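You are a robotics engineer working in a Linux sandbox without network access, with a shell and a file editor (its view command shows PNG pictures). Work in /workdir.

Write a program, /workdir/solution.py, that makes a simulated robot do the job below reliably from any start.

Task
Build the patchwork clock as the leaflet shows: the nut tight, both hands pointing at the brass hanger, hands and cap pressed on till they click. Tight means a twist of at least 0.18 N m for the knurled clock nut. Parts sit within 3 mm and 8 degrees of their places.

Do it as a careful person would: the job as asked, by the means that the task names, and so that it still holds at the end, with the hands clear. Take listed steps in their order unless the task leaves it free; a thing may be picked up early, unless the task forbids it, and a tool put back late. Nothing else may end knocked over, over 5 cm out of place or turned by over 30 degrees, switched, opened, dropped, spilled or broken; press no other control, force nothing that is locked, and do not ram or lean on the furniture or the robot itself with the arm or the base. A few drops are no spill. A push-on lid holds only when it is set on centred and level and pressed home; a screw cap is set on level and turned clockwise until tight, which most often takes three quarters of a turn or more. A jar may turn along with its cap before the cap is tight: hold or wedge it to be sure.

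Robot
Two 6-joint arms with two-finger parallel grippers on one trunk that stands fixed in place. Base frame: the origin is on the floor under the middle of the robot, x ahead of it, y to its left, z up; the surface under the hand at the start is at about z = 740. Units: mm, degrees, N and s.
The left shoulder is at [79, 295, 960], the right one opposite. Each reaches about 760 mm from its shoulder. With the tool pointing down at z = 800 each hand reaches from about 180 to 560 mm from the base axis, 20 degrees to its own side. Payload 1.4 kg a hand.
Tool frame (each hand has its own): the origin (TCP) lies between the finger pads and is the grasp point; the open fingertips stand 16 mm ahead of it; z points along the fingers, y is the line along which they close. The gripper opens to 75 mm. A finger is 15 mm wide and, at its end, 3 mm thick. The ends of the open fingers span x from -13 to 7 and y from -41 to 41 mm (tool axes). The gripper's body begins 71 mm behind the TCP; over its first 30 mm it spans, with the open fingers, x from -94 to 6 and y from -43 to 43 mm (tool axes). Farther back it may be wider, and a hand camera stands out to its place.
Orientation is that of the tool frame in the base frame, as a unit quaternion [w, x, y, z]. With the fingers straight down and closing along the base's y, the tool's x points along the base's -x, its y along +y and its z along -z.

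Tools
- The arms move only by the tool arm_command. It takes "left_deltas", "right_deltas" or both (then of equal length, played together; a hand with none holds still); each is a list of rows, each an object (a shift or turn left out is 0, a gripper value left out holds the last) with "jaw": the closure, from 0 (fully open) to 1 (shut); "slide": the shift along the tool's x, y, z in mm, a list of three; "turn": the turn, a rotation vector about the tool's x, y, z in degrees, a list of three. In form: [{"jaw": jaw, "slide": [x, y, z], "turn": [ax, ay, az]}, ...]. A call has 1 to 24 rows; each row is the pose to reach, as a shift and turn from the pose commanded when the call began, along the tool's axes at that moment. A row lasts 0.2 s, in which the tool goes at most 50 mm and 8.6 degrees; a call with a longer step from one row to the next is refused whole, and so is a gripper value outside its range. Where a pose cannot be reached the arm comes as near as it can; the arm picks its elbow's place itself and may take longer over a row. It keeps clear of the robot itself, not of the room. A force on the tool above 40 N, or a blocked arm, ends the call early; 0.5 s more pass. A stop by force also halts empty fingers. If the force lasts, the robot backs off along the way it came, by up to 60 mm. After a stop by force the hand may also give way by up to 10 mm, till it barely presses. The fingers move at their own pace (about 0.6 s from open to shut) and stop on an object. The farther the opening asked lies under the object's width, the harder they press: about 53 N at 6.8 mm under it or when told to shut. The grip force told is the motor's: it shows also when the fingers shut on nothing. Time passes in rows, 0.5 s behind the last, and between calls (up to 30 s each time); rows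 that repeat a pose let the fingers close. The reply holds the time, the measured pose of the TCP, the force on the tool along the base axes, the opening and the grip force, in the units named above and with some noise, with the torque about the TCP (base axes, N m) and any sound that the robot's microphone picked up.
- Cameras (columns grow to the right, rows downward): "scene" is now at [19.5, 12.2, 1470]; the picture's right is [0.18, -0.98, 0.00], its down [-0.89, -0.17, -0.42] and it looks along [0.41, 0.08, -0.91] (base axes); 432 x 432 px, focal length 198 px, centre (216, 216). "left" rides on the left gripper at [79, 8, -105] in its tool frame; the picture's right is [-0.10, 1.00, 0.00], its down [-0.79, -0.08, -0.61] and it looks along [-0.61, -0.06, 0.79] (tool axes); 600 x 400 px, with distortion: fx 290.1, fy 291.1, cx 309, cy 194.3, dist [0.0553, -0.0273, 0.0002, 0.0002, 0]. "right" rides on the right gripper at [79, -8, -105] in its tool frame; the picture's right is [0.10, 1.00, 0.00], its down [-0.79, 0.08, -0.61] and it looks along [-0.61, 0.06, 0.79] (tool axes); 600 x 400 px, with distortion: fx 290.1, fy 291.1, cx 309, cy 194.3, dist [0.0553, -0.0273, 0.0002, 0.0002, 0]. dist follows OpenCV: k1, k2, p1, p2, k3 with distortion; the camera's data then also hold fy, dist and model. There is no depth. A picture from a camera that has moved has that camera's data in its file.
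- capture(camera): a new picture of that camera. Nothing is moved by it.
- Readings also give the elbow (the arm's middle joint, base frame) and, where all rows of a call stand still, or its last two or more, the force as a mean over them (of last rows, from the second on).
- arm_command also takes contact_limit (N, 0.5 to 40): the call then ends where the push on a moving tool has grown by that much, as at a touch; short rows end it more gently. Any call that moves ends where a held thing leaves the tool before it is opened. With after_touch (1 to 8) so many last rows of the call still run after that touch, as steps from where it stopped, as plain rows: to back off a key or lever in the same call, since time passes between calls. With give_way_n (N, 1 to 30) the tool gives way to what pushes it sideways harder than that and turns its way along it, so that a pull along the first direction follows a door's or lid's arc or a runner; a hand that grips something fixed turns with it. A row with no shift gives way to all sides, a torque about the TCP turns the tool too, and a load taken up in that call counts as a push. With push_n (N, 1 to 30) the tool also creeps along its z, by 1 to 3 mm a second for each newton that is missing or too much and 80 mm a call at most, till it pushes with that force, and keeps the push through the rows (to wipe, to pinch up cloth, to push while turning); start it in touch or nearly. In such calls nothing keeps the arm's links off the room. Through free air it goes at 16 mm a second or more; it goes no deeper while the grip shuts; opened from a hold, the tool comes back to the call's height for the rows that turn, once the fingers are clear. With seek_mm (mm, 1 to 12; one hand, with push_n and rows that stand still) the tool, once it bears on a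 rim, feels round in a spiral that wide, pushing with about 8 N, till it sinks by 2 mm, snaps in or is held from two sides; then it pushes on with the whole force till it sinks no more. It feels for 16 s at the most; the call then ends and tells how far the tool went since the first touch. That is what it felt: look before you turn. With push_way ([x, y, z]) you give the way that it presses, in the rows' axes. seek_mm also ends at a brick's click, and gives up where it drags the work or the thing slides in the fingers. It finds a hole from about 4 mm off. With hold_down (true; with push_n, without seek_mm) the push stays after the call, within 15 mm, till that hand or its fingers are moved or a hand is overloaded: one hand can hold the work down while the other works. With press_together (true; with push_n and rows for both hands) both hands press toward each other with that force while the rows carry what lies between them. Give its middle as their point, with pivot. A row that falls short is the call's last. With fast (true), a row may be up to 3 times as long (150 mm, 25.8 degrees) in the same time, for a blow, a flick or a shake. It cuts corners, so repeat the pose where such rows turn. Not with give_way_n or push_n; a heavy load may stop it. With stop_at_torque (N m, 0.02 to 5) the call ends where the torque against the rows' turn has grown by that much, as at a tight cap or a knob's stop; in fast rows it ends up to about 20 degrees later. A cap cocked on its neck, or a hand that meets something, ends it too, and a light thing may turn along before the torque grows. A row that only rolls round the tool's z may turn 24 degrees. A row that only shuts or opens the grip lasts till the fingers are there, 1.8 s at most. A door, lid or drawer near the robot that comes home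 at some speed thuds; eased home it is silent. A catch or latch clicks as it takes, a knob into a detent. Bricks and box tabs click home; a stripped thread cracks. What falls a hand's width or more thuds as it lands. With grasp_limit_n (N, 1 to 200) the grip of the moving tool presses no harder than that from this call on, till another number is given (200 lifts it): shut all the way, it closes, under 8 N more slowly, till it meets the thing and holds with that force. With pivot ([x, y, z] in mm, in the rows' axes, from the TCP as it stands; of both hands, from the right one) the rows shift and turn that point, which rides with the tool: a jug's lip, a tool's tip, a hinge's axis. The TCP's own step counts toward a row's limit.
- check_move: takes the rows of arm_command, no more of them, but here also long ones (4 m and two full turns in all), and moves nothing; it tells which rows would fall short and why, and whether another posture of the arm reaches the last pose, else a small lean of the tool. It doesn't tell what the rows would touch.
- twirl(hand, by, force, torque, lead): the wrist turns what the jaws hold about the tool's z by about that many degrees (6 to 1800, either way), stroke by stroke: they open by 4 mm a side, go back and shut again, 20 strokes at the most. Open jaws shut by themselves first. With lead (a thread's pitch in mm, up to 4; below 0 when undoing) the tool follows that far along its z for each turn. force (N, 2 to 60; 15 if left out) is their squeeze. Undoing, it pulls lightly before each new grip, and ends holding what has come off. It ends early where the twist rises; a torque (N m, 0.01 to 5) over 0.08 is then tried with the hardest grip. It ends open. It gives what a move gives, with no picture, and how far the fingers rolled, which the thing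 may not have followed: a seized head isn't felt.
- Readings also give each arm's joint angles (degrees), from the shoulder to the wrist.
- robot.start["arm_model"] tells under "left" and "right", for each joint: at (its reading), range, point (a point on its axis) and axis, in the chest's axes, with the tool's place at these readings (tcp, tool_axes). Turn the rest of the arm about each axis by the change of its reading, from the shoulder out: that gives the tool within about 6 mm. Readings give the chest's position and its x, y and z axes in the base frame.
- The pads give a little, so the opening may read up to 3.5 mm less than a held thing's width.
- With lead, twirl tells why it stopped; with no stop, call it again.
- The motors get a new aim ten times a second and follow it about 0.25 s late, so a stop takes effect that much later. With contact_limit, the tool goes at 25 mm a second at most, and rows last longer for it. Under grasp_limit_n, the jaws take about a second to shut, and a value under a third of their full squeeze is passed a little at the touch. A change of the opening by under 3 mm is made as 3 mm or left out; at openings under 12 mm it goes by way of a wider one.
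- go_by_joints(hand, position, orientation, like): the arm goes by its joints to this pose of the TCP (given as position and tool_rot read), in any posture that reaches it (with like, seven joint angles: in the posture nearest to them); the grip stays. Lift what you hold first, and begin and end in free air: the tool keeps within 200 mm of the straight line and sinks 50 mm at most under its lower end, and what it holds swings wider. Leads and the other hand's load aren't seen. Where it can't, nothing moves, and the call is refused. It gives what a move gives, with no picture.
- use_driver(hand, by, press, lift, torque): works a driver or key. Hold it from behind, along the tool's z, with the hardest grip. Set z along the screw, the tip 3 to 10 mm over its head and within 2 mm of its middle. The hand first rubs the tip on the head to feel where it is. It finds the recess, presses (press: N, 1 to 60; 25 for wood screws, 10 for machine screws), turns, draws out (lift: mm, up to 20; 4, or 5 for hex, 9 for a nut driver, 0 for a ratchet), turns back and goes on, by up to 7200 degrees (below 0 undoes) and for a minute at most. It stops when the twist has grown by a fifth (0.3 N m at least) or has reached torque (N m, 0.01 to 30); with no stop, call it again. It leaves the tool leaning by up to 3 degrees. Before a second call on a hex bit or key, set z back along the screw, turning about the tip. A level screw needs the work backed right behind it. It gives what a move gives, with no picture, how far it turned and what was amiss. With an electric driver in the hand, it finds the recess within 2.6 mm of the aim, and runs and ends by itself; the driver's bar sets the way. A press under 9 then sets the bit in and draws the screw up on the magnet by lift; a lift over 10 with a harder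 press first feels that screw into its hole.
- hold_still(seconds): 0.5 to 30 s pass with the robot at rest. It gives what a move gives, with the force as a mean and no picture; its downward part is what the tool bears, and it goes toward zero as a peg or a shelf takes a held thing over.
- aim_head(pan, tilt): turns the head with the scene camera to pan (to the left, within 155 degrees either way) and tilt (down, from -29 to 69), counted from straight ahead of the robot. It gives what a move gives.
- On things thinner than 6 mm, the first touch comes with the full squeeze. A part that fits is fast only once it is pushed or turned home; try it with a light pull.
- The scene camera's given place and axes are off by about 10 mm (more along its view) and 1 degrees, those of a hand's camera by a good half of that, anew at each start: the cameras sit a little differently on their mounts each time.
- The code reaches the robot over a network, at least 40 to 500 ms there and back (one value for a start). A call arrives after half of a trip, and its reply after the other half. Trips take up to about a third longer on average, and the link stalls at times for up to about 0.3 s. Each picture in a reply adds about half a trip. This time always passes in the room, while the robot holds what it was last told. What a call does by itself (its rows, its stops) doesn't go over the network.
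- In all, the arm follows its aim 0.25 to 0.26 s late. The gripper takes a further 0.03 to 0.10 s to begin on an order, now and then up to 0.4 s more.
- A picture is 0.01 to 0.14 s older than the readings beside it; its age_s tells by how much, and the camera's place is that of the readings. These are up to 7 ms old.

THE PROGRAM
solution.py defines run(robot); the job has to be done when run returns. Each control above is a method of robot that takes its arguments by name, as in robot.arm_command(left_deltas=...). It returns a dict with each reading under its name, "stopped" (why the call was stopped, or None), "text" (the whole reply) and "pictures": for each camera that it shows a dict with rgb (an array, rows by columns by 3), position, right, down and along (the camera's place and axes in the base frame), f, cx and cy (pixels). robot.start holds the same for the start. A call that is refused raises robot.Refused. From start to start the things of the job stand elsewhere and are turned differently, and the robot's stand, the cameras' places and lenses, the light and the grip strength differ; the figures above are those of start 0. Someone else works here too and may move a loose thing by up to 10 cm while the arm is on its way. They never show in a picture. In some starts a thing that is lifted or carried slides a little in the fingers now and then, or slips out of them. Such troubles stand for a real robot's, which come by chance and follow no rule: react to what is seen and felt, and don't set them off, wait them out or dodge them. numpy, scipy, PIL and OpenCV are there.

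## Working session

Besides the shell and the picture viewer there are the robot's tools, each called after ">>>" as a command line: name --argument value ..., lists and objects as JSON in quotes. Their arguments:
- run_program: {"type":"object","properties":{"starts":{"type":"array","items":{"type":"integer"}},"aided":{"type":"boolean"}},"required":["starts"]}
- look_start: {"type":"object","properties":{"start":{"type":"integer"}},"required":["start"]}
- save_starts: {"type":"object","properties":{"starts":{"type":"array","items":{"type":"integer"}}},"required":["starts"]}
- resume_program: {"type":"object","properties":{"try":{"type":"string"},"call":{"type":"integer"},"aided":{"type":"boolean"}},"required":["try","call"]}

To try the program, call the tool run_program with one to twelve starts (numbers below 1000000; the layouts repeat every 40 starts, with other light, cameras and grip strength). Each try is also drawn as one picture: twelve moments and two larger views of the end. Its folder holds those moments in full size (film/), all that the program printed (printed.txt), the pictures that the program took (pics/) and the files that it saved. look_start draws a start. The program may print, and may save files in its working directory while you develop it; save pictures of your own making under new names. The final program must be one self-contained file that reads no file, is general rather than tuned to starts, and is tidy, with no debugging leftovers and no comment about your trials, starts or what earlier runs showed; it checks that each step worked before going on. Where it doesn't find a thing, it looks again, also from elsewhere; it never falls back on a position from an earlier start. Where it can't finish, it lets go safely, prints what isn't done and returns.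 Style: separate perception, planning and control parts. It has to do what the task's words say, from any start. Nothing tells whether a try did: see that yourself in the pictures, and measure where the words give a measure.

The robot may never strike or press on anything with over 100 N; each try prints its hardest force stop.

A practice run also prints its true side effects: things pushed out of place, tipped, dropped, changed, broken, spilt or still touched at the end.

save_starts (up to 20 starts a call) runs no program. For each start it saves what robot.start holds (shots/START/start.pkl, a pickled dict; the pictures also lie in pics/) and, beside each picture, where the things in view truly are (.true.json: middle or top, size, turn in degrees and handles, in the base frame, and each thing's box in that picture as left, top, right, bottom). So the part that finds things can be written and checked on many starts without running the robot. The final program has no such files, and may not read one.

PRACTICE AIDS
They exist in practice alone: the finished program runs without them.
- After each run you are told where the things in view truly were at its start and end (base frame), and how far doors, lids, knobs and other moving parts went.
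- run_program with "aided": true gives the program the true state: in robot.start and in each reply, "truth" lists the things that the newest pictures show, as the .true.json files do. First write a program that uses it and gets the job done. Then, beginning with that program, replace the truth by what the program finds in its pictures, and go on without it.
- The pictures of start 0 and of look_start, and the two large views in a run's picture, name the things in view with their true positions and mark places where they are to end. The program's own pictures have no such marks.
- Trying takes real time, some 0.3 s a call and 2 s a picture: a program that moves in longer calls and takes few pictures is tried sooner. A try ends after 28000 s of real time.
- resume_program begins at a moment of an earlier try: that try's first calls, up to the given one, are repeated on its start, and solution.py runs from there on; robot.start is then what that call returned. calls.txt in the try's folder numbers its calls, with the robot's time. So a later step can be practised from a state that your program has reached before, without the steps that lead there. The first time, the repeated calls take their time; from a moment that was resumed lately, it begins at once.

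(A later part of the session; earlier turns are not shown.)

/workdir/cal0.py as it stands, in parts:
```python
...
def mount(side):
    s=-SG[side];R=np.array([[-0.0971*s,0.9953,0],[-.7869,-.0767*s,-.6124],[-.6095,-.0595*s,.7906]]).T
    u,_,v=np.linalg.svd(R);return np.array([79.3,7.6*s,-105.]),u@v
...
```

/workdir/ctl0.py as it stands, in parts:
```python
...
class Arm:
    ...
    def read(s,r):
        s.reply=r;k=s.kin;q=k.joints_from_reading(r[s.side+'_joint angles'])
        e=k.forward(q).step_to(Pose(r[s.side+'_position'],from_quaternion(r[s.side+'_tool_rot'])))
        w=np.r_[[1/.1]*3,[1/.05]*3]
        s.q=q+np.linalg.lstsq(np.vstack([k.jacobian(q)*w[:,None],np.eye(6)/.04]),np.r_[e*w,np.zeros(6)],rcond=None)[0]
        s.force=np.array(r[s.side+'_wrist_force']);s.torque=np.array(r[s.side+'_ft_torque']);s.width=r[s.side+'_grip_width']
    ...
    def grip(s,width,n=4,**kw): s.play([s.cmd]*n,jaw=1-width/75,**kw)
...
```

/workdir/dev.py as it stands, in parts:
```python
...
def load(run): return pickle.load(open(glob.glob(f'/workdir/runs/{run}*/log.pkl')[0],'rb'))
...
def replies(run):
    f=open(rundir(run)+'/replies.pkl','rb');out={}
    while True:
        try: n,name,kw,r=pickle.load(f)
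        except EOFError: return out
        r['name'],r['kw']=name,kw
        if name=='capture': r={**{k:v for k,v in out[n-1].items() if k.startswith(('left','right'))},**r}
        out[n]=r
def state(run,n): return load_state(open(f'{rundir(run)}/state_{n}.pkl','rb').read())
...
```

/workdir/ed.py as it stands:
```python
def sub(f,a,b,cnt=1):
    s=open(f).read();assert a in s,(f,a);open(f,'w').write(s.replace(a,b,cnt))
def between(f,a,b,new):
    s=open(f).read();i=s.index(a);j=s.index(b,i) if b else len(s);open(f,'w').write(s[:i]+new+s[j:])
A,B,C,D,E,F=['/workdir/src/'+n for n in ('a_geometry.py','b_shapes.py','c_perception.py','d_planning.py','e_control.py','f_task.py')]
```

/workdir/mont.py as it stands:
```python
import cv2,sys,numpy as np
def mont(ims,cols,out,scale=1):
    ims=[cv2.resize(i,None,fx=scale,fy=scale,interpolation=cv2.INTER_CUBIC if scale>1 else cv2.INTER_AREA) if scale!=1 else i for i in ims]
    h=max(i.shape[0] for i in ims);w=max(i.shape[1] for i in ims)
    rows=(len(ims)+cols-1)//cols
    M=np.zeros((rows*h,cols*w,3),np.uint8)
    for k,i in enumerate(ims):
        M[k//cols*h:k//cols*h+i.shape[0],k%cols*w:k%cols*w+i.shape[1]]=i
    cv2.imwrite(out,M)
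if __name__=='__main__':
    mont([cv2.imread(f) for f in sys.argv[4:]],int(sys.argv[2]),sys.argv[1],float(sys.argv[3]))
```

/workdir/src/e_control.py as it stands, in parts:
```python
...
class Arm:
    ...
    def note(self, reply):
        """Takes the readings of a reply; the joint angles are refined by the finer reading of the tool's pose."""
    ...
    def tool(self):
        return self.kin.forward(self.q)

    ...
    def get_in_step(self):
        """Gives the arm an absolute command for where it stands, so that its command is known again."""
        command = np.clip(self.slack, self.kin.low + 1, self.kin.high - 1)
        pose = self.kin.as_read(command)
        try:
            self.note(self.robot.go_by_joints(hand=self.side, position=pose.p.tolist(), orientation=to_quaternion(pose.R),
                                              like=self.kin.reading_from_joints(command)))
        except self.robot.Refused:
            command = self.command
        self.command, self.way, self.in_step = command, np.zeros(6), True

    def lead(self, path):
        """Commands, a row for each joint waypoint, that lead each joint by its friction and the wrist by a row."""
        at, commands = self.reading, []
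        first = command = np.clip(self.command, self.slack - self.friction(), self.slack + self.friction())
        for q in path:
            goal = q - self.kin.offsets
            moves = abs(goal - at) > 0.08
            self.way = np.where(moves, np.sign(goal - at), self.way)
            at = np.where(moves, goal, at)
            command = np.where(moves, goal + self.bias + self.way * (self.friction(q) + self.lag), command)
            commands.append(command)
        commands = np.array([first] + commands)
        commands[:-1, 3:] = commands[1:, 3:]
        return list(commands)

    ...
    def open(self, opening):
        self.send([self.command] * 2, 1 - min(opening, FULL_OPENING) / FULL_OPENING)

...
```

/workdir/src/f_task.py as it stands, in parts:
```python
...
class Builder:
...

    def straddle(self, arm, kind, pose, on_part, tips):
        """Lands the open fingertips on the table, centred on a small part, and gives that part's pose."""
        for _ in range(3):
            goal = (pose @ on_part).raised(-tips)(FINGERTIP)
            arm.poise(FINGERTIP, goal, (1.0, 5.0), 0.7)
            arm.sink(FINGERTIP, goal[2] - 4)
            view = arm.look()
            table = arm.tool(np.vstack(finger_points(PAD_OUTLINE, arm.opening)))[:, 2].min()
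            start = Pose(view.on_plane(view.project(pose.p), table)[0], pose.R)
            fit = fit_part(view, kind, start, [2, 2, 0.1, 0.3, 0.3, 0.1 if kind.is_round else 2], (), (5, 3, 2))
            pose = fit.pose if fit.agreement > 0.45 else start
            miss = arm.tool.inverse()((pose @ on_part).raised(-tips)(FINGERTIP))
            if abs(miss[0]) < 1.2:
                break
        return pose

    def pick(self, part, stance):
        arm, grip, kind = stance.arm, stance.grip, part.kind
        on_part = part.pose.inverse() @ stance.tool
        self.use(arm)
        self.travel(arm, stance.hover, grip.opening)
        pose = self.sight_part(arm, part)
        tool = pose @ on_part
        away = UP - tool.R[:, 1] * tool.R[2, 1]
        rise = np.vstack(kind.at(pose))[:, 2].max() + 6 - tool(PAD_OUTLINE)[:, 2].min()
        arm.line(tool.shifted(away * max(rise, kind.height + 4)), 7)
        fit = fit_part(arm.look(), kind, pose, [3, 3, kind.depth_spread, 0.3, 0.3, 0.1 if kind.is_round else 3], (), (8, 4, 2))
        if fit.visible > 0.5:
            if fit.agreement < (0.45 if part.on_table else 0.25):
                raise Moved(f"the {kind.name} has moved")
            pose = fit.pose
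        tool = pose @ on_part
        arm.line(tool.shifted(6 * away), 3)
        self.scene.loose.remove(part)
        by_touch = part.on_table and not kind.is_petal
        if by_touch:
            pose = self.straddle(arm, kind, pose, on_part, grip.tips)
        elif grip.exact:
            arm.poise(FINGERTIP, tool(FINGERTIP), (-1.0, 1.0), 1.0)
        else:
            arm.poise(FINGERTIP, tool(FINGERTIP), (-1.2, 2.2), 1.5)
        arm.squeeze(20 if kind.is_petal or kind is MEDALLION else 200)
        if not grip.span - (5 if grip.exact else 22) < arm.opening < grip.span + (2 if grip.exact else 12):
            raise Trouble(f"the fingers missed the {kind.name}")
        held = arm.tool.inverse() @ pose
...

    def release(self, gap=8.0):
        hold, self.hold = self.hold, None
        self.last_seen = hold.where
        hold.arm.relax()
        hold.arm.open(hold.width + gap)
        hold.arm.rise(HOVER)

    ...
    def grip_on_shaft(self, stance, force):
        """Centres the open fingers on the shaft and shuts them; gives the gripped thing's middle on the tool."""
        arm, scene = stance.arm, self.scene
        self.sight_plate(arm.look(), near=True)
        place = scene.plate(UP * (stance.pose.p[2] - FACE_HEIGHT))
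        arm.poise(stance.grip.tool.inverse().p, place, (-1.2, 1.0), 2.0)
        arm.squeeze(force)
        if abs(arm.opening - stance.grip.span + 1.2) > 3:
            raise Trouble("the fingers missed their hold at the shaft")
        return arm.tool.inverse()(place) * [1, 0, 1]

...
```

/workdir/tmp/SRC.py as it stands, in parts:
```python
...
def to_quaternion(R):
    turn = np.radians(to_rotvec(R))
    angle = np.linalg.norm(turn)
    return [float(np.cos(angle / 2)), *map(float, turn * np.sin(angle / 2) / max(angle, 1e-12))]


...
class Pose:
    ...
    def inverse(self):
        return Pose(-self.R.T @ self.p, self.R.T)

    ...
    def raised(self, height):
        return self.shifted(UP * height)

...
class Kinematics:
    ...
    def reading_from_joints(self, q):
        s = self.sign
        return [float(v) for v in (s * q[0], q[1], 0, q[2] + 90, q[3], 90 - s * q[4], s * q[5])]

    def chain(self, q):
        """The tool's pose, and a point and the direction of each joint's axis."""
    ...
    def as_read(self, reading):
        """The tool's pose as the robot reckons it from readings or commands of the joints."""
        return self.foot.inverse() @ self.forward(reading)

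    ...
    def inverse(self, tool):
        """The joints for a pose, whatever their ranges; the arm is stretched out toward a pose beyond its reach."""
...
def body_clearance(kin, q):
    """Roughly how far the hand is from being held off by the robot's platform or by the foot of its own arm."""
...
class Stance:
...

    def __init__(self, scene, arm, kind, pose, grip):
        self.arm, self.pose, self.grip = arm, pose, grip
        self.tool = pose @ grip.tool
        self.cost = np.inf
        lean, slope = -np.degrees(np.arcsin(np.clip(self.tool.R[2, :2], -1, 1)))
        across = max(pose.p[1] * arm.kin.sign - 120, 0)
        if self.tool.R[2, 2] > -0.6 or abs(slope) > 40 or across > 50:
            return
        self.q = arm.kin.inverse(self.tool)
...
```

```bash
cd /workdir && W=260 ./lg 037_start9 "miss|TEXT|in step|PLAN" 1040 1068 | head -40; python - <<'EOF'
import pickle
f=open('/workdir/runs/037_start9/replies.pkl','rb')
while True:
    try: n,name,kw,r=pickle.load(f)
    except EOFError: break
    if 1058<=n<=1067 and name!='capture':
        print(n,name,len(kw.get('right_deltas',[])),r['right_position'],r['right_joint angles'],'L',r['left_position'],r['stopped'])
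        print('   ',[l for l in r['text'].splitlines() if not l.startswith(('left_','right_','clock','chest','head'))])
EOF
```

```text
[1042 2192s] TEXT arm_command None heard: snap
[1043 2194s] line miss [-0.66 0.55 6.91 0.21 0.22 -0.05] F [1.12 0.78 5.4 ]
[1050 2203s] PLAN (cap, right, lean, 30, exact, True, cramp 0, from, [ 568.23, -486.87, 740. ], to, [ 290., -120., 740.], RELAY, q, [-15., 68., -38., 53., -29., 73.], [ 35., 16., 61., -13., 13., -21.] 0.7s
[1052 2215s] travel miss right [ 0.24 0.59 -0.65 0.31 0.18 -0.07]
[1054 2218s] line miss [ 0.79 0.74 2.23 0.2 -0.22 0.07] F [ 1.07 -0.24 2.61]
[1056 2220s] line miss [ 0.64 0.41 1.99 0.22 -0.42 0.28] F [ 1.14 -0.13 2.72]
[1065 2240s] TEXT arm_command None right hand out of reach, approached as far as the arm can: row 9 (row 9: the arm would meet the robots body; short by 16.0 mm and 2.0 degrees
[1065 2240s] in step right
[1065 2240s] travel miss right [ 13.96 -33.08 -1.21 -0.07 0.66 -5.59]
[1067 2244s] line miss [ 15.29 -37.59 -3.65 -1.01 0.88 -6.54] F [-2.48 -4.09 3.82]
1058 arm_command 7 [569.0, -488.9, 762.4] [-16.0, 67.2, 0.0, 50.7, 50.7, 117.9, 70.9] L [251.4, 378.1, 932.2] None
    ["right joints allow a turn about the tool's z of: [40.0, -40.0]"]
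1059 arm_command 6 [568.0, -488.5, 758.9] [-16.0, 67.6, 0.0, 50.7, 50.7, 117.9, 70.9] L [251.4, 378.1, 932.2] None
    ["right joints allow a turn about the tool's z of: [40.0, -40.0]"]
1061 arm_command 4 [568.4, -488.5, 758.9] [-16.0, 67.9, 0.0, 50.0, 51.2, 117.9, 70.9] L [251.4, 378.1, 932.2] None
    ["right joints allow a turn about the tool's z of: [40.0, -40.0]"]
1062 arm_command 2 [568.5, -488.8, 760.3] [-16.0, 67.8, 0.0, 49.9, 51.3, 117.9, 70.9] L [251.4, 378.1, 932.2] None
    ["right joints allow a turn about the tool's z of: [40.0, -40.0]"]
1063 arm_command 9 [568.0, -488.1, 782.9] [-16.0, 65.9, 0.0, 48.4, 54.9, 117.9, 70.9] L [251.3, 378.1, 932.2] None
    ["right joints allow a turn about the tool's z of: [40.0, -30.0]"]
1064 arm_command 24 [347.1, -297.0, 785.9] [7.9, 13.7, 0.0, 139.7, 13.0, 115.9, 65.2] L [251.3, 378.1, 932.2] None
    ["right joints allow a turn about the tool's z of: [50.0, -200.0]"]
1065 arm_command 14 [295.0, -142.1, 783.3] [41.4, 15.4, 0.0, 137.5, 18.2, 116.7, 74.5] L [251.3, 378.2, 932.2] None
    ["right hand out of reach, approached as far as the arm can: row 9 (row 9: the arm would meet the robot's body; short by 16.0 mm and 2.0 degrees)", "right joints allow a turn about the tool's z of: [40.0, 0.0]"]
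1067 arm_command 13 [296.7, -146.7, 759.8] [39.3, 20.5, 0.0, 137.7, 13.9, 114.6, 73.4] L [251.2, 378.1, 932.2] None
    ["right joints allow a turn about the tool's z of: [40.0, 0.0]"]
```

```bash
cd /workdir && cat dev.py | head -60; sed -n 95,211p src/a_geometry.py; grep -c "robots body" runs/03[4-7]*/log.txt | grep -v ":0"; grep -h "REFUSED" runs/03[4-7]*/log.txt | cut -c1-250 | head
```

```text
import glob,pickle,json,sys
_src=''.join(open(f).read() for f in sorted(glob.glob('/workdir/src/*.py')))
exec(compile(_src,'SRC','exec'))
open('/workdir/tmp/SRC.py','w').write(_src)
from mont import mont
np.set_printoptions(precision=2,suppress=True,linewidth=200)
def rundir(run): return sorted(glob.glob(f'/workdir/runs/{run}*'),key=len)[0]
def load(run): return pickle.load(open(glob.glob(f'/workdir/runs/{run}*/log.pkl')[0],'rb'))
def draw(view,items,scale=3):
    im=cv2.resize(np.ascontiguousarray(view.raw[...,::-1]),None,fx=scale,fy=scale,interpolation=cv2.INTER_CUBIC)
    for solids,pose,col in items:
        for s in solids:
            u=(view.project(pose(s))+.5)*scale-.5
            cv2.polylines(im,[cv2.convexHull(np.round(np.clip(u,-9000,9000)*8).astype(np.int32))],True,col,1,cv2.LINE_AA,3)
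    return im
def crop(im,view,p,w,h,scale=3):
    u=(view.project(p)*scale).astype(int);x=int(np.clip(u[0]-w//2,0,im.shape[1]-w));y=int(np.clip(u[1]-h//2,0,im.shape[0]-h));return im[y:y+h,x:x+w]
exec(open('/workdir/harness.py').read())
def replies(run):
    f=open(rundir(run)+'/replies.pkl','rb');out={}
    while True:
        try: n,name,kw,r=pickle.load(f)
        except EOFError: return out
        r['name'],r['kw']=name,kw
        if name=='capture': r={**{k:v for k,v in out[n-1].items() if k.startswith(('left','right'))},**r}
        out[n]=r
def state(run,n): return load_state(open(f'{rundir(run)}/state_{n}.pkl','rb').read())
def view_of(arm,r):
    arm.note(r);p=dict(r['pictures'][arm.side]);p['rgb']=cv2.imdecode(p['rgb'],1)
    return View(p,arm.reading,arm.tool,arm.mount,arm.opening,arm.white)
import os,re as _re
def checkpoints(run): return sorted(int(_re.search(r'\d+',f)[0]) for f in os.listdir(rundir(run)) if f.startswith('state'))
def state_before(run,n): return state(run,max(c for c in checkpoints(run) if c<=n))
    def swung(self, point, angle):
        """Turned about the upright through one of its own points."""
        return Pose(self(point), rot_z(angle) @ self.R) @ Pose(-np.asarray(point, float))

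    def step_to(self, other):
        return np.r_[other.p - self.p, to_rotvec(other.R @ self.R.T)]

    @property
    def yaw(self):
        return bearing(self.R[:, 0])

    @property
    def tilt(self):
        return float(np.degrees(np.arccos(np.clip(self.R[2, 2], -1, 1))))


def level_pose(p, yaw):
    return Pose(p, rot_z(yaw))


class Kinematics:
    """Closed-form kinematics of one arm. Joints: base, shoulder, elbow, wrist pitch, wrist yaw, roll.

    offsets: the true joint angles less the readings. The readings of the tool's place are right at one pose.
    """

    SHOULDER_OUT = 20.0
    UPPER_ARM = 264.0
    FOREARM = np.array([245.0, 0.0, 60.0])
    WRIST = 74.0
    HAND = np.array([166.3, 0.0, -44.0])
    FLANGE_TO_TOOL = np.array([[0.0, 0, 1], [0, 1, 0], [-1, 0, 0]])
    FOOT_TILT = -1.1
    USUAL_OFFSETS = np.array([0, 1.1, 0, 0, 0, 0])
    OFFSET_SPREADS = np.array([0.5, 0.35, 0.45, 2.5, 1.5, 2.8])

    def __init__(self, side, offsets=USUAL_OFFSETS):
        self.sign = 1 if side == "right" else -1
        self.base = np.array([60.0, -300.0 * self.sign, 960.0])
        self.low = np.array([-148.0, -88, -62, -88, -88, -118])    # the elbow is kept from straightening
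        self.high = np.array([148.0, 118, 85, 88, 88, 118])
        self.offsets, self.foot = offsets, Pose()
        trusted, tilt = Pose([400, self.base[1], 860], TOOL_DOWN), rot_y(self.FOOT_TILT)
        self.foot = Pose(trusted.p - tilt @ self.forward(self.inverse(trusted) + offsets).p, tilt)

    def joints_from_reading(self, angles):
        s = self.sign
        return np.array([s * angles[0], angles[1], angles[3] - 90, angles[4], s * (90 - angles[5]), s * angles[6]])

    def reading_from_joints(self, q):
        s = self.sign
        return [float(v) for v in (s * q[0], q[1], 0, q[2] + 90, q[3], 90 - s * q[4], s * q[5])]

    def chain(self, q):
        """The tool's pose, and a point and the direction of each joint's axis."""
        R1 = rot_z(q[0])
        R2 = R1 @ rot_y(q[1])
        R3 = R2 @ rot_y(q[2])
        R4 = R3 @ rot_y(q[3])
        R5 = R4 @ rot_z(q[4])
        R6 = R5 @ rot_x(q[5])
        shoulder = self.base + R1[:, 0] * self.SHOULDER_OUT
        elbow = shoulder + R2[:, 2] * self.UPPER_ARM
        pitch = elbow + R3 @ self.FOREARM
        wrist = pitch + R4[:, 0] * self.WRIST
        points = np.array([self.base, shoulder, elbow, pitch, wrist, wrist])
        axes = np.array([UP, R1[:, 1], R1[:, 1], R1[:, 1], R4[:, 2], R5[:, 0]])
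        return self.foot @ Pose(wrist + R6 @ self.HAND, R6 @ self.FLANGE_TO_TOOL), self.foot(points), axes @ self.foot.R.T

    def forward(self, q):
        return self.chain(q)[0]

    def as_read(self, reading):
        """The tool's pose as the robot reckons it from readings or commands of the joints."""
        return self.foot.inverse() @ self.forward(reading)

    def jacobian(self, q, point=None):
        """Shift of a point on the tool (mm) and turn of the tool (degrees) for each degree of each joint."""
        tool, points, axes = self.chain(q)
        point = tool.p if point is None else point
        return np.vstack([np.cross(axes, point - points).T * np.pi / 180, axes.T])

    def inverse(self, tool):
        """The joints for a pose, whatever their ranges; the arm is stretched out toward a pose beyond its reach."""
        tool = self.foot.inverse() @ tool
        flange = tool.R @ self.FLANGE_TO_TOOL.T
        wrist = tool.p - flange @ self.HAND - self.base
        q1 = bearing(wrist)
        M = rot_z(-q1) @ flange
        pitch = np.arctan2(-M[2, 0], M[0, 0])
        x = np.hypot(wrist[0], wrist[1]) - self.SHOULDER_OUT - self.WRIST * np.cos(pitch)
        z = wrist[2] + self.WRIST * np.sin(pitch)
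        a, b = self.UPPER_ARM, np.hypot(*self.FOREARM[::2])
        span = min(max(np.hypot(x, z), 40), a + b - 0.1)
        q2 = np.arctan2(x, z) - np.arccos((a * a + span * span - b * b) / (2 * a * span))
        q3 = np.pi - np.arccos((a * a + b * b - span * span) / (2 * a * b)) - np.arctan2(*self.FOREARM[::2])
        q5, q6 = np.arcsin(min(max(M[1, 0], -1), 1)), np.arctan2(-M[1, 2], M[1, 1])
        return np.r_[q1, np.degrees([q2, q3, pitch - q2 - q3, q5, q6])]

    def margin(self, q):
        """Degrees left to the nearest end of a joint's range."""
        return float(min((q - self.offsets - self.low).min(), (self.high + self.offsets - q).min()))

    def nearest(self, tool, point):
        """Joints for a pose; where it is out of reach, the tool leans so that the point on it keeps its place."""
        q, low, high = self.inverse(tool), self.low + self.offsets + 3, self.high + self.offsets - 3
        if self.margin(q) >= 3:
            return q
        q, weight = np.clip(q, low, high), np.array([1, 1, 1, 0.15, 0.15, 0.15])
        for _ in range(15):
            now = self.forward(q)
            error = np.r_[tool(point) - now(point), to_rotvec(tool.R @ now.R.T)] * weight
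            J = self.jacobian(q, now(point)) * weight[:, None]
            pull = J.T @ error
            J[:, ((q <= low) & (pull < 0)) | ((q >= high) & (pull > 0))] = 0
            q = np.clip(q + np.clip(np.linalg.solve(J.T @ J + 0.01 * np.eye(6), J.T @ error), -8, 8), low, high)
        return q
[946 1835s] REFUSED arm_command row 15 steps farther than a row can; nothing moved
[946 1835s] REFUSED arm_command row 15 steps farther than a row can; nothing moved
[946 1835s] REFUSED arm_command row 15 steps farther than a row can; nothing moved
[946 1835s] REFUSED arm_command row 15 steps farther than a row can; nothing moved
[946 1835s] REFUSED arm_command row 15 steps farther than a row can; nothing moved
[946 1835s] REFUSED arm_command row 15 steps farther than a row can; nothing moved
[946 1835s] REFUSED arm_command row 15 steps farther than a row can; nothing moved
[946 1835s] REFUSED arm_command row 15 steps farther than a row can; nothing moved
[946 1835s] REFUSED arm_command row 15 steps farther than a row can; nothing moved
[946 1835s] REFUSED arm_command row 15 steps farther than a row can; nothing moved
```

```bash
cd /workdir && grep -c "robot.s body" runs/03[4-7]*/log.txt | grep -v ":0"; grep  "REFUSED go_by" runs/03[4-7]*/log.txt | cut -c1-330 | head; grep "robot.s body" runs/03[4-7]*/log.txt | cut -c1-270 | head -30;  python - <<'EOF'
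from dev import *
R=replies('037_start9');b=state('037_start9',1050)
arm=b.arms[1]
for n in (1064,1065,1067,1068,1073,1075,1077,1079,1080,1085):
    arm.note(R[n]); 
    print(n,arm.q,'clear %.1f'%body_clearance(arm.kin,arm.q),arm.tool.p, 'wrist',arm.kin.chain(arm.q)[1][3],arm.kin.chain(arm.q)[1][4], 'cam',arm.tool(arm.mount.p))
EOF
```

```text
runs/034_start10/log.txt:1
runs/036_start1/log.txt:2
runs/036_start10/log.txt:1
runs/036_start12/log.txt:1
runs/036_start2/log.txt:4
runs/037_start1/log.txt:2
runs/037_start10/log.txt:1
runs/037_start12/log.txt:1
runs/037_start2/log.txt:7
runs/037_start4/log.txt:4
runs/037_start9/log.txt:2
runs/037_start9/log.txt:[1065 2240s] REFUSED go_by_joints it found no way there; nothing moved
runs/034_start10/log.txt:[74 174s]   TEXT check_move None right hand would fall short: row 4 (row 4: the arm would meet the robot's body; short by 21.0 mm and 0.0 degrees; no clear posture reaches the last pose from here; it does with the tool turned by [-10.0, 11.0, 0.
runs/036_start1/log.txt:[1137 2378s]   TEXT arm_command None right hand out of reach, approached as far as the arm can: row 2 (row 2: the arm would meet the robot's body; short by 7.0 mm and 1.0 degrees)
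runs/036_start1/log.txt:[1138 2379s]   TEXT arm_command None right hand out of reach, approached as far as the arm can: row 1 (row 1: the arm would meet the robot's body; short by 5.0 mm and 1.0 degrees)
runs/036_start10/log.txt:[76 177s]   TEXT check_move None right hand would fall short: row 4 (row 4: the arm would meet the robot's body; short by 22.0 mm and 0.0 degrees; no clear posture reaches the last pose from here; it does with the tool turned by [-10.0, 11.0, 0.
runs/036_start12/log.txt:[686 1471s]   TEXT check_move None left hand would fall short: row 4 (row 4: the arm would meet the robot's body; short by 7.0 mm and 0.0 degrees; no clear posture reaches the last pose from here; it does with the tool turned by [-14.0, 4.0, -5.
runs/036_start2/log.txt:[765 1505s]   TEXT arm_command None right hand out of reach, approached as far as the arm can: row 2 (row 2: the arm would meet the robot's body; short by 4.0 mm and 1.0 degrees)
runs/036_start2/log.txt:[769 1509s]   TEXT arm_command None right hand out of reach, approached as far as the arm can: row 3 (row 3: the arm would meet the robot's body; short by 4.0 mm and 1.0 degrees)
runs/036_start2/log.txt:[933 1806s]   TEXT arm_command None right hand out of reach, approached as far as the arm can: row 22 (row 22: the arm would meet the robot's body; short by 10.0 mm and 2.0 degrees)
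runs/036_start2/log.txt:[934 1807s]   TEXT arm_command None right hand out of reach, approached as far as the arm can: row 1 (row 1: the arm would meet the robot's body; short by 5.0 mm and 2.0 degrees)
runs/037_start1/log.txt:[896 1948s]   TEXT arm_command None right hand out of reach, approached as far as the arm can: row 1 (row 1: the arm would meet the robot's body; short by 6.0 mm and 1.0 degrees)
runs/037_start1/log.txt:[898 1951s]   TEXT arm_command None right hand out of reach, approached as far as the arm can: row 5 (row 5: the arm would meet the robot's body; short by 23.0 mm and 4.0 degrees)
runs/037_start10/log.txt:[75 171s]   TEXT check_move None right hand would fall short: row 4 (row 4: the arm would meet the robot's body; short by 18.0 mm and 0.0 degrees; no clear posture reaches the last pose from here; it does with the tool turned by [-10.0, 11.0, 0.
runs/037_start12/log.txt:[535 1213s]   TEXT check_move None left hand would fall short: row 4 (row 4: the arm would meet the robot's body; short by 4.0 mm and 0.0 degrees; no clear posture reaches the last pose from here; it does with the tool turned by [-14.0, 4.0, -5.
runs/037_start2/log.txt:[435 933s]   TEXT arm_command None right hand out of reach, approached as far as the arm can: row 6 (row 6: the arm would meet the robot's body; short by 7.0 mm and 1.0 degrees)
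runs/037_start2/log.txt:[439 939s]   TEXT arm_command None right hand out of reach, approached as far as the arm can: row 6 (row 6: the arm would meet the robot's body; short by 5.0 mm and 1.0 degrees)
runs/037_start2/log.txt:[443 944s]   TEXT arm_command None right hand out of reach, approached as far as the arm can: row 6 (row 6: the arm would meet the robot's body; short by 9.0 mm and 2.0 degrees)
runs/037_start2/log.txt:[826 1753s]   TEXT arm_command stopped in row 3 (right hand): the arm was blocked (arm near the robot's body); the commanded pose is now the measured one stopped in row 3 (right hand): the arm was blocked (arm near the robot's body); the commande
runs/037_start2/log.txt:[826 1753s] TROUBLE in travel the right arm stopped: stopped in row 3 (right hand): the arm was blocked (arm near the robot's body); the commanded pose is now the measured one
runs/037_start2/log.txt:[867 1846s]   TEXT arm_command stopped in row 3 (right hand): the arm was blocked (arm near the robot's body); the commanded pose is now the measured one stopped in row 3 (right hand): the arm was blocked (arm near the robot's body); the commande
runs/037_start2/log.txt:[867 1846s] TROUBLE in travel the right arm stopped: stopped in row 3 (right hand): the arm was blocked (arm near the robot's body); the commanded pose is now the measured one
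runs/037_start4/log.txt:[1018 2164s]   TEXT arm_command None right hand out of reach, approached as far as the arm can: row 23 (row 23: the arm would meet the robot's body; short by 6.0 mm and 1.0 degrees)
runs/037_start4/log.txt:[1020 2166s]   TEXT arm_command None right hand out of reach, approached as far as the arm can: row 1 (row 1: the arm would meet the robot's body; short by 6.0 mm and 1.0 degrees)
runs/037_start4/log.txt:[1023 2169s]   TEXT arm_command None right hand out of reach, approached as far as the arm can: row 4 (row 4: the arm would meet the robot's body; short by 6.0 mm and 0.0 degrees)
runs/037_start4/log.txt:[1025 2172s]   TEXT arm_command None right hand out of reach, approached as far as the arm can: row 8 (row 8: the arm would meet the robot's body; short by 6.0 mm and 1.0 degrees)
runs/037_start9/log.txt:[512 1047s]   TEXT check_move None left hand would fall short: row 4 (row 4: the arm would meet the robot's body; short by 4.0 mm and 0.0 degrees; no clear posture reaches the last pose from here; it does with the tool turned by [-13.0, 6.0, -3.0
runs/037_start9/log.txt:[1065 2240s]   TEXT arm_command None right hand out of reach, approached as far as the arm can: row 9 (row 9: the arm would meet the robot's body; short by 16.0 mm and 2.0 degrees)
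1064 [  8.64  14.43  49.42  15.63 -26.84  66.68] clear 91.6 [ 349.38 -299.84  782.46] wrist [ 312.43 -265.28 1021.56] [ 327.18 -263.25  949.07] cam [ 278.71 -192.36  838.6 ]
1065 [ 42.13  16.15  47.25  20.84 -27.69  75.91] clear -0.9 [ 299.26 -150.44  779.53] wrist [ 258.11 -130.25 1019.73] [ 265.03 -125.26  946.22] cam [189.99 -82.84 836.  ]
1067 [ 40.    21.29  47.41  16.5  -25.64  74.84] clear 4.5 [ 300.85 -155.03  756.17] wrist [ 267.83 -134.89  998.  ] [ 273.98 -130.91  924.36] cam [195.19 -86.16 817.74]
1068 [ 33.64  21.    47.57  15.95 -22.53  73.22] clear 23.9 [ 311.78 -173.23  755.8 ] wrist [ 284.5  -158.46  999.17] [ 291.8  -154.55  925.64] cam [213.79 -99.05 823.58]
1073 [20.   20.36 35.93 31.21  0.87 -7.86] clear 70.1 [ 321.95 -215.22  794.49] wrist [ 347.13 -200.65 1037.07] [ 351.59 -199.54  963.21] cam [ 245.18 -265.47  900.69]
1075 [12.72 20.46 35.49 31.31 -0.04 -1.04] clear 73.0 [ 332.38 -244.63  795.56] wrist [ 359.16 -236.59 1038.25] [ 364.04 -235.81  964.42] cam [ 245.08 -274.08  901.44]
1077 [12.23 24.9  36.69 25.55  0.13 -0.95] clear 61.6 [ 335.04 -245.95  770.07] wrist [ 361.5  -238.84 1012.83] [ 366.54 -238.06  939.  ] cam [ 247.3  -274.9   875.72]
1079 [12.23 26.41 37.55 22.93  0.33 -0.84] clear 57.3 [ 334.51 -245.4   760.06] wrist [ 360.12 -239.17 1002.93] [ 365.46 -238.32  929.13] cam [ 246.37 -274.68  865.28]
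1080 [13.11 26.41 37.53 22.27  0.1  -2.26] clear 58.5 [ 336.9  -242.41  759.83] wrist [ 359.17 -234.66 1002.99] [ 365.35 -233.55  929.25] cam [ 248.64 -274.84  864.03]
1085 [ 15.35  26.39  37.53  22.42  -0.79 -10.35] clear 62.5 [ 336.79 -240.55  760.15] wrist [ 356.3  -223.35 1003.02] [ 362.27 -222.1   929.28] cam [ 255.11 -285.25  865.17]
```

```bash
cd /workdir && sed -n 256,290p src/f_task.py; for s in 1 3 4 9; do echo "== $s"; W=150 ./lg 037_start$s "PLAN .(med|nut|cap)|  hold" 600 1700 | awk '/PLAN/{print; c=0; p=1; next} p&&c<1{print; c++}' | cut -c1-190; done
```

```text
    def sight_part(self, arm, part):
        """Finds a part from the pose in which the arm hovers over it."""
        view, known = arm.look(), part.pose
        self.last_seen = known
        if part.on_table:
            fits = find_parts(view, part.kind, TABLE_HEIGHT, lambda p: flat_distance(p, known.p) < 130)
            fits = [fit for fit in fits if all(flat_distance(fit.pose.p, other.pose.p) > 20
                                               for other in self.scene.loose if other is not part)]
        else:
            fits = [fit_part(view, part.kind, known, [6, 6, 2, 5, 5, 6], (), (10, 6, 3, 2))]
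            fits = [fit for fit in fits if fit.agreement > 0.35]
        if not fits:
            self.scene.loose.remove(part)
            raise Moved(f"the {part.kind.name} is no longer there")
        pose = min(fits, key=lambda fit: flat_distance(fit.pose.p, known.p)).pose
        if not part.on_table:
            part.pose, change = pose, known.step_to(pose)
            if np.linalg.norm(change[:3]) > 8 or np.linalg.norm(change[3:]) > 10:
                raise Moved(f"the {part.kind.name} has moved")
            return pose
        part.pose = level_pose([*pose.p[:2], TABLE_HEIGHT], known.yaw if part.kind.is_round else pose.yaw)
        if shows_slot(view, part.kind, part.kind.overturned(pose)) > 0.5:
            part.pose = part.kind.overturned(part.pose)
            raise Moved(f"the {part.kind.name} lies upside down")
        if flat_distance(pose.p, known.p) > 15 or abs(wrap(part.pose.yaw - known.yaw)) > 8:
            raise Moved(f"the {part.kind.name} has moved")
        return Pose(pose.p, part.pose.R)

    def sight_plate(self, view, near=False):
        """Refits the plate as this arm sees it now."""
        scene = self.scene
        others = self.hold.kind.at(view.tool @ self.hold.pose) if self.hold else []
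        fits = []
        if near:
            fits.append(fit_plate(view, scene.plate, [2, 2, 1.5, 0.3, 0.3, 0.5], scene.built, others, (5, 3, 2)))
== 1
== 3
== 4
== 9
```

```bash
cd /workdir && for s in 1 3 4 9 12; do echo "== $s"; grep -E "PLAN \(.(med|nut|cap)|  hold" runs/037_start$s/log.txt | awk '/PLAN/{print; c=0; p=1; next} p&&c<1{print; c++}' | sed -e 's/array//g' -e "s/'//g" | cut -c1-260; done
```

```text
== 1
[540 1164s] PLAN (medallion, left, lean, 5, exact, True, cramp 0, from, ([495.08, 143.42, 740.  ]), to, ([352.3 , -28.92, 775.5 ]), seat, q, ([-23.,  59., -21.,  51.,  -5.,  67.]), ([-48.,  52., -18.,  51.,  -0.,  -5.])) 0.3s
[559 1207s]   hold [-0.06  0.12 -0.14] rv[ -1.29  -1.62 -90.15] ag 0.85 w 54.7
[584 1252s] PLAN (nut, left, lean, 5, exact, True, cramp 0, from, ([334.92, 334.  , 740.  ]), to, ([349.43, -29.43, 783.5 ]), seat, q, ([ 6., 28., 36., 21., -0.,  6.]), ([-48.,  51., -18.,  52.,  -0.,  -6.])) 0.5s
[609 1301s]   hold [ 0.46 -0.04  0.2 ] rv[-0.06 -2.3  -0.23] ag 0.94 w 23.8
[924 1996s] PLAN (cap, right, lean, 5, exact, True, cramp 0, from, ([ 360.27, -341.24,  740.  ]), to, ([351.85, -26.29, 809.5 ]), seat, q, ([-8., 31., 31., 24., -1.,  7.]), ([44., 40., -4., 50.,  1., -5.])) 0.5s
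[945 2037s]   hold [-0.1   0.11 -0.18] rv[ -0.11   0.82 -15.1 ] ag 0.97 w 13.7
== 3
[672 1384s] PLAN (medallion, left, lean, 5, exact, True, cramp 0, from, ([361.65, 403.7 , 740.  ]), to, ([436.14, 173.73, 775.5 ]), seat, q, ([18., 35., 24., 27.,  0.,  3.]), ([-18.,  44.,  -2.,  44.,   0.,  -5.])) 0.2s
[690 1424s]   hold [-0.95 -0.2   0.18] rv[ 0.12  0.29 14.97] ag 0.88 w 53.8
[711 1461s] PLAN (nut, left, lean, 30, exact, True, cramp 0, from, ([493.7 , 557.04, 740.  ]), to, ([437.38, 174.64, 783.5 ]), seat, q, ([ 25.,  58., -19.,  38.,  27., -61.]), ([-18.,  26.,  31.,   5.,   2.,  -5.])) 0.2s
[735 1506s]   hold [-0.    0.09 -0.16] rv[ 1.32 -1.08 89.85] ag 1.00 w 23.3
[1075 2223s] PLAN (cap, right, lean, 5, exact, True, cramp 0, from, ([ 336.78, -269.08,  740.  ]), to, ([250., -40., 740.]), RELAY, q, ([ 6., 30., 34., 22., -0.,  6.]), ([53., 36., 23., 27.,  1., -7.])) 1.1s
[1092 2258s]   hold [-0.94  0.04 -0.17] rv[-0.24  1.05 -0.35] ag 0.94 w 13.8
[1098 2269s] PLAN (cap, left, lean, 5, exact, True, cramp 1, from, ([248.18, -42.84, 740.  ]), to, ([438.19, 176.18, 809.5 ]), seat, q, ([-60.,  46.,   3.,  37.,  -1.,   0.]), ([-17.,  41.,  -6.,  51.,   0.,  -4.])) 0.5s
[1124 2320s]   hold [ 0.18  0.12 -0.08] rv[   0.56    0.16 -120.17] ag 0.65 w 13.6
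== 4
[613 1287s] PLAN (medallion, left, lean, 30, exact, True, cramp 0, from, ([360.73, 535.14, 740.  ]), to, ([380.96, 109.1 , 775.5 ]), seat, q, ([ 31.,  34.,  27.,  13.,  26., -55.]), ([-30.,  22.,  38.,   0.,   0.,  -2.])) 0.4s
[629 1323s]   hold [-0.02 -0.41  0.36] rv[-0.24  0.15 90.17] ag 0.90 w 55.0
[647 1356s] PLAN (nut, left, lean, 5, exact, True, cramp 0, from, ([364.26, 327.32, 740.  ]), to, ([381.88, 109.89, 783.5 ]), seat, q, ([ 5., 33., 28., 25., -0.,  5.]), ([-30.,  39.,   5.,  42.,  -0.,  -1.])) 0.3s
[670 1399s]   hold [-0.74  0.07  0.03] rv[-0.06 -1.9  -0.13] ag 0.97 w 24.2
[992 2106s] PLAN (cap, right, lean, 5, exact, True, cramp 0, from, ([ 487.71, -293.08,  740.  ]), to, ([250., -40., 740.]), RELAY, q, ([  5.,  50.,  -4.,  45.,   5., -85.]), ([54., 34., 25., 27.,  1., -6.])) 1.0s
[1022 2167s]   hold [-0.07 -0.65 -0.09] rv[-0.25  0.31 90.22] ag 0.90 w 14.0
[1030 2180s] PLAN (cap, left, lean, 5, exact, True, cramp 0, from, ([251.99, -42.75, 740.  ]), to, ([386.92, 112.68, 809.5 ]), seat, q, ([-60.,  46.,   2.,  37.,  -1.,   0.]), ([-29.,  37.,   2.,  47.,  -1.,  -0.])) 0.5s
[1052 2232s]   hold [0.61 1.18 0.01] rv[   1.12    0.55 -120.08] ag 0.83 w 14.0
== 9
[694 1464s] PLAN (medallion, left, lean, 5, exact, True, cramp 0, from, ([486.68, 356.73, 740.  ]), to, ([348.92,  40.98, 775.5 ]), seat, q, ([ 10.,  52.,  -8.,  46.,   5., -80.]), ([-42.,  44.,  -1.,  43.,  -1.,   4.])) 0.4s
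[719 1517s]   hold [ 0.06 -1.04  0.49] rv[ 0.18 -0.4  90.26] ag 0.87 w 55.0
[738 1550s] PLAN (nut, left, lean, 30, exact, True, cramp 0, from, ([626.49, 365.7 , 740.  ]), to, ([352.2 ,  42.88, 783.5 ]), seat, q, ([  6.,  66., -31.,  27.,  -3.,   6.]), ([-40.,  25.,  31.,   4.,  -3.,   4.])) 0.4s
[741 1560s] PLAN (nut, left, lean, 30, exact, True, cramp 0, from, ([596.24, 410.6 , 740.  ]), to, ([352.2 ,  42.88, 783.5 ]), seat, q, ([ 12.,  60., -20.,  21.,  -6.,  10.]), ([-40.,  25.,  31.,   4.,  -3.,   4.])) 0.4s
[763 1601s]   hold [-0.73  0.01  0.04] rv[-0.49 -0.8  -0.22] ag 1.00 w 22.4
[1050 2203s] PLAN (cap, right, lean, 30, exact, True, cramp 0, from, ([ 568.23, -486.87,  740.  ]), to, ([ 290., -120.,  740.]), RELAY, q, ([-15.,  68., -38.,  53., -29.,  73.]), ([ 35.,  16.,  61., -13.,  13., -21.])) 0.7s
[1066 2240s]   hold [ 0.05  0.73 -0.03] rv[  2.41   2.2  -89.82] ag 1.00 w 14.1
[1072 2253s] PLAN (cap, right, lean, 5, exact, True, cramp 0, from, ([ 314.85, -176.11,  740.  ]), to, ([348.85,  38.18, 809.5 ]), seat, q, ([28., 27., 38., 21.,  1., -6.]), ([ 50.,  49., -20.,  57.,   0.,   7.])) 0.5s
[1074 2258s] PLAN (cap, right, lean, 5, exact, True, cramp 0, from, ([ 327.7 , -206.63,  740.  ]), to, ([348.85,  38.18, 809.5 ]), seat, q, ([20., 27., 38., 21.,  0.,  1.]), ([ 50.,  49., -20.,  57.,   0.,   7.])) 0.4s
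[1112 2346s] PLAN (cap, right, lean, 5, exact, True, cramp 0, from, ([ 327.26, -208.58,  740.  ]), to, ([347.59,  39.55, 809.5 ]), seat, q, ([ 21.,  26.,  39.,  21.,   2., -15.]), ([ 50.,  49., -20.,  57.,   0.,   7.])) 0.5s
[1134 2388s]   hold [-0.36 -0.3  -0.01] rv[-0.01  0.37 45.07] ag 0.86 w 13.6
== 12
[938 2124s] PLAN (medallion, left, lean, 25, exact, True, cramp 0, from, ([538.09, 464.59, 740.  ]), to, ([429.7 , 169.04, 775.5 ]), seat, q, ([ 15.,  58., -20.,  46.,  24., -73.]), ([-20.,  24.,  32.,   9.,  -2.,   3.])) 0.4s
[954 2162s]   hold [ 0.   -1.76  0.34] rv[ 0.47 -0.21 90.05] ag 0.95 w 54.2
[979 2212s] PLAN (nut, left, lean, 45, exact, True, cramp 0, from, ([595.46, 536.01, 740.  ]), to, ([390., 420., 740.]), RELAY, q, ([ 20.,  55.,  -3.,  -3.,  17., -18.]), ([ 21.,  24.,  65., -43.,  -0.,   1.])) 0.8s
[1027 2319s] PLAN (nut, left, lean, 40, exact, True, cramp 0, from, ([591.93, 537.47, 740.  ]), to, ([390., 420., 740.]), RELAY, q, ([ 17.,  69., -38.,  40.,  36., -59.]), ([ 21.,  22.,  60., -32.,  -0.,   1.])) 1.2s
[1045 2360s]   hold [ 0.09  0.6  -0.17] rv[-0.82  0.28 90.08] ag 0.56 w 23.8
[1051 2372s] PLAN (nut, left, lean, 5, exact, True, cramp 0, from, ([387.22, 419.21, 740.  ]), to, ([429.7 , 168.91, 783.5 ]), seat, q, ([21., 36., 22., 28.,  0.,  1.]), ([-21.,  38.,   5.,  42.,  -1.,   3.])) 0.3s
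[1070 2411s]   hold [ 0.3  -0.04  0.4 ] rv[-0.06 -3.36 -0.16] ag 0.93 w 23.8
[1467 3281s] PLAN (cap, left, lean, 5, exact, True, cramp 0, from, ([ 375.24, -112.22,  740.  ]), to, ([433.62, 168.12, 809.5 ]), seat, q, ([-51.,  68., -40.,  64.,   4., -96.]), ([-21.,  37.,   2.,  48.,  -1.,   3.])) 0.4s
[1489 3328s]   hold [ 0.49  0.19 -0.08] rv[-0.33  0.77 44.99] ag 0.68 w 13.5
```

```bash
cd /workdir && cat > tmp/e2.py <<'EOF'
from ed import *
sub(F,"""        arm, grip, kind = stance.arm, stance.grip, part.kind
        on_part = part.pose.inverse() @ stance.tool
""","""        arm, grip, kind = stance.arm, stance.grip, part.kind
        part.pose = stance.pose             # a round part counts as turned the way it is gripped
""")
s=open(F).read()
i=s.index("    def straddle(");j=s.index("    def release(")
t=s[i:j]
t=t.replace("def straddle(self, arm, kind, pose, on_part, tips):","def straddle(self, arm, kind, pose, grip):")
t=t.replace("(pose @ on_part).raised(-tips)","(pose @ grip.tool).raised(-grip.tips)").replace("pose, on_part, grip.tips)","pose, grip)").replace("on_part","grip.tool")
open(F,'w').write(s[:i]+t+s[j:])
between(E,"        command = np.clip(self.slack, self.kin.low + 1","    def lead(","""        self.command, self.way = np.clip(self.slack, self.kin.low + 1, self.kin.high - 1), np.zeros(6)
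        pose = self.kin.as_read(self.command)
        try:
            self.note(self.robot.go_by_joints(hand=self.side, position=pose.p.tolist(), orientation=to_quaternion(pose.R),
                                              like=self.kin.reading_from_joints(self.command)))
            self.in_step = True
        except self.robot.Refused:
            self.in_step = False

""")
EOF
PYTHONPATH=. python tmp/e2.py && python lint.py | grep -v "unused local"; sed -n '/def straddle/,/def release/p' src/f_task.py;  W=200 ./lg 037_start12 "TROUBLE|step|poised|squeeze|TEXT|GRIP|TWIST" 1185 1267 | head -90
```

```text
unused: []
unknown attrs: []
long 125 FREE_DROPS = {MEDALLION: 12.0, NUT: 24.7, HOUR_HAND: 31.5, MINUTE_HAND
long 126 screened = max(PLATFORM_FRONT + 15 - np.interp(PLATFORM_HEIGHTS, [near
long 125 return (max(place[0] - 470, 320 - place[0], abs(place[1]) - 250, 0 if 
long 129 scene.spread = np.float32([*under_hands, *(part.pose.p for part in sce
long 127 fit = fit_part(arm.look(), kind, pose, [3, 3, kind.depth_spread, 0.3, 
long 125 return self.height_held() < level + 3 and flat_distance(self.hold.wher
    def straddle(self, arm, kind, pose, grip):
        """Lands the open fingertips on the table, centred on a small part, and gives that part's pose."""
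        for _ in range(3):
            goal = (pose @ grip.tool).raised(-grip.tips)(FINGERTIP)
            arm.poise(FINGERTIP, goal, (1.0, 5.0), 0.7)
            arm.sink(FINGERTIP, goal[2] - 4)
            view = arm.look()
            table = arm.tool(np.vstack(finger_points(PAD_OUTLINE, arm.opening)))[:, 2].min()
            start = Pose(view.on_plane(view.project(pose.p), table)[0], pose.R)
            fit = fit_part(view, kind, start, [2, 2, 0.1, 0.3, 0.3, 0.1 if kind.is_round else 2], (), (5, 3, 2))
            pose = fit.pose if fit.agreement > 0.45 else start
            miss = arm.tool.inverse()((pose @ grip.tool).raised(-grip.tips)(FINGERTIP))
            if abs(miss[0]) < 1.2:
                break
        return pose

    def pick(self, part, stance):
        arm, grip, kind = stance.arm, stance.grip, part.kind
        part.pose = stance.pose             # a round part counts as turned the way it is gripped
        self.use(arm)
        self.travel(arm, stance.hover, grip.opening)
        pose = self.sight_part(arm, part)
        tool = pose @ grip.tool
        away = UP - tool.R[:, 1] * tool.R[2, 1]
        rise = np.vstack(kind.at(pose))[:, 2].max() + 6 - tool(PAD_OUTLINE)[:, 2].min()
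        arm.line(tool.shifted(away * max(rise, kind.height + 4)), 7)
        fit = fit_part(arm.look(), kind, pose, [3, 3, kind.depth_spread, 0.3, 0.3, 0.1 if kind.is_round else 3], (), (8, 4, 2))
        if fit.visible > 0.5:
            if fit.agreement < (0.45 if part.on_table else 0.25):
                raise Moved(f"the {kind.name} has moved")
            pose = fit.pose
        tool = pose @ grip.tool
        arm.line(tool.shifted(6 * away), 3)
        self.scene.loose.remove(part)
        by_touch = part.on_table and not kind.is_petal
        if by_touch:
            pose = self.straddle(arm, kind, pose, grip)
        elif grip.exact:
            arm.poise(FINGERTIP, tool(FINGERTIP), (-1.0, 1.0), 1.0)
        else:
            arm.poise(FINGERTIP, tool(FINGERTIP), (-1.2, 2.2), 1.5)
        arm.squeeze(20 if kind.is_petal or kind is MEDALLION else 200)
        if not grip.span - (5 if grip.exact else 22) < arm.opening < grip.span + (2 if grip.exact else 12):
            raise Trouble(f"the fingers missed the {kind.name}")
        held = arm.tool.inverse() @ pose
        held.p[1] = grip.tool.inverse().p[1]
        self.hold = Hold(arm, part, grip, held, 0.25 if by_touch else 1.0)
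        if fit.visible > 0.8 and part.on_table and not by_touch:
            self.hold.measure(arm.look())
            self.hold.expected = self.hold.pose
        arm.rise(24, 1)

    def release(self, gap=8.0):
[1185 2682s] step J2+ want 0.32 got 0.05 (bias 0.27 lag 0.35 others 0.06
[1185 2682s] poised in 9 [1.42 0.76] gap 1.9
[1186 2684s] squeeze 22.9
[1186 2684s] GRIP [-0.19 0.11 22.33] yaw 5.9 [([447.0, 172.0, 777.0], -85.0, 0, ([432.0, 170.0, 789.0], 42.0, 0]
[1189 2693s] TWIST -180 14.0 J6 defl -0.21 T [0.33 0.39 0.12] F [ 3.73 -4.11 12.35] w 22.9 at [-1.99 -3.14 18.82]
[1195 2706s] step J1- want 1.99 got 1.80 (bias 0.05 lag -0.04 J4- want -2.49 got -0.94 (bias -0.06 lag 0.24 others 1.22
[1196 2708s] step J2+ want 0.20 got 0.06 (bias 0.30 lag 0.35 others 0.30
[1197 2710s] step J1- want 0.95 got 0.92 (bias 0.05 lag -0.05 J4- want -1.87 got -0.48 (bias -0.12 lag 0.30 others 0.13
[1198 2713s] step J2+ want 0.18 got 0.03 (bias 0.33 lag 0.35 others 0.31
[1199 2715s] step J2+ want 0.18 got 0.06 (bias 0.36 lag 0.35 others 0.09
[1200 2717s] step J4- want -1.73 got -0.28 (bias -0.18 lag 0.35 others 0.08
[1201 2719s] step J4- want -1.48 got -0.01 (bias -0.24 lag 0.35 others 0.04
[1202 2721s] step J4- want -1.48 got -0.06 (bias -0.30 lag 0.35 others 0.12
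[1203 2723s] step J4- want -1.37 got -0.02 (bias -0.36 lag 0.35 others 0.09
[1204 2725s] step J4- want -1.36 got 0.01 (bias -0.42 lag 0.35 others 0.11
[1205 2727s] step J4- want -1.37 got -0.06 (bias -0.48 lag 0.35 others 0.06
[1205 2727s] TROUBLE in poise something is in the way of the left hand
[1209 2734s] in step right
[1222 2770s] step J4- want -0.46 got -0.64 (bias -0.08 lag 0.14 others 0.10
[1222 2770s] poised in 1 [1.48 0.98] gap 0.6
[1223 2772s] squeeze 24.1
[1223 2772s] GRIP [ 0.63 -0.36 22.3 ] yaw 5.8 [([447.0, 173.0, 777.0], -84.0, 0, ([432.0, 171.0, 789.0], -115.0, 0]
[1226 2782s] TWIST -180 14.0 J6 defl 0.32 T [0.23 0.36 0.08] F [ 4.27 -2.76 12.33] w 24.1 at [-1.84 -3.84 19.27]
[1232 2795s] step J2- want -0.32 got -0.14 (bias -0.03 lag 0.35 others 0.09
[1233 2797s] step J2- want -0.21 got -0.02 (bias -0.07 lag 0.35 others 0.06
[1234 2799s] step J2- want -0.19 got -0.30 (bias -0.05 lag 0.33 others 0.06
[1234 2799s] poised in 3 [1.55 0.64] gap 0.5
[1235 2800s] squeeze 24.1
[1235 2800s] GRIP [-0.41 0.24 22.3 ] yaw 5.9 [([448.0, 173.0, 777.0], -84.0, 0, ([433.0, 171.0, 788.0], 65.0, 0]
[1238 2811s] TWIST -180 14.0 J6 defl 2.11 T [-0.07 -0.01 0.35] F [ 3.2 -2.23 11.73] w 24.1 at [-3.66 -5.08 19.19]
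[1243 2821s] poised in 0 [0.17 0.97] gap -1.0
[1244 2824s] squeeze 24.2
[1244 2824s] GRIP [ 0.33 -0.19 22.29] yaw 5.8 [([448.0, 173.0, 777.0], -84.0, 0, ([433.0, 171.0, 788.0], -112.0, 0]
[1246 2828s] TEXT arm_command stopped in row 6 (left hand: the torque grew by the amount asked; the commanded pose is now the measured one stopped in row 6 (left hand: the torque grew by the amount as
[1246 2828s] TROUBLE in twist the left arm stopped: stopped in row 6 (left hand: the torque grew by the amount asked; the commanded pose is now the measured one
[1247 2829s] in step left
[1249 2832s] TWIST -7 14.0 J6 defl 1.22 T [-0.2 -0.23 0.18] F [-6.32 1.76 15.01] w 22.6 at [-0.05 -2.03 16.69]
[1250 2834s] TWIST -7 14.0 J6 defl 1.37 T [-0.25 -0.19 0.21] F [-6.78 2.66 15.22] w 22.6 at [ 0.07 -2.5 16.67]
[1251 2836s] TWIST -7 14.0 J6 defl 1.45 T [-0.14 -0.17 0.25] F [-6.6 2.49 15.53] w 22.6 at [ 0.06 -2.66 16.4 ]
[1252 2838s] TWIST -7 14.0 J6 defl 1.63 T [0.03 0.19 0.24] F [-3.54 1.22 15.78] w 22.6 at [ 0.18 -2.92 16.43]
[1253 2840s] TWIST -7 14.0 J6 defl 1.64 T [-0.18 -0.14 0.23] F [-6.82 2.32 15.22] w 22.6 at [ 0.24 -3.26 16.39]
[1257 2846s] poised in 0 [0.8 0.22] gap -0.5
[1258 2848s] squeeze 23.6
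[1258 2848s] GRIP [-0.37 0.23 22.31] yaw 6.6 [([447.0, 172.0, 777.0], -83.0, 0, ([432.0, 170.0, 788.0], -149.0, 0]
[1260 2852s] TEXT arm_command stopped in row 4 (left hand: the torque grew by the amount asked; the commanded pose is now the measured one stopped in row 4 (left hand: the torque grew by the amount as
[1260 2852s] TROUBLE in twist the left arm stopped: stopped in row 4 (left hand: the torque grew by the amount asked; the commanded pose is now the measured one
[1261 2853s] in step left
[1263 2856s] TWIST -7 14.0 J6 defl 4.13 T [-0.01 -0.1 0.66] F [-6.56 1.07 15.52] w 22.6 at [-1.21 -0.55 16.74]
```

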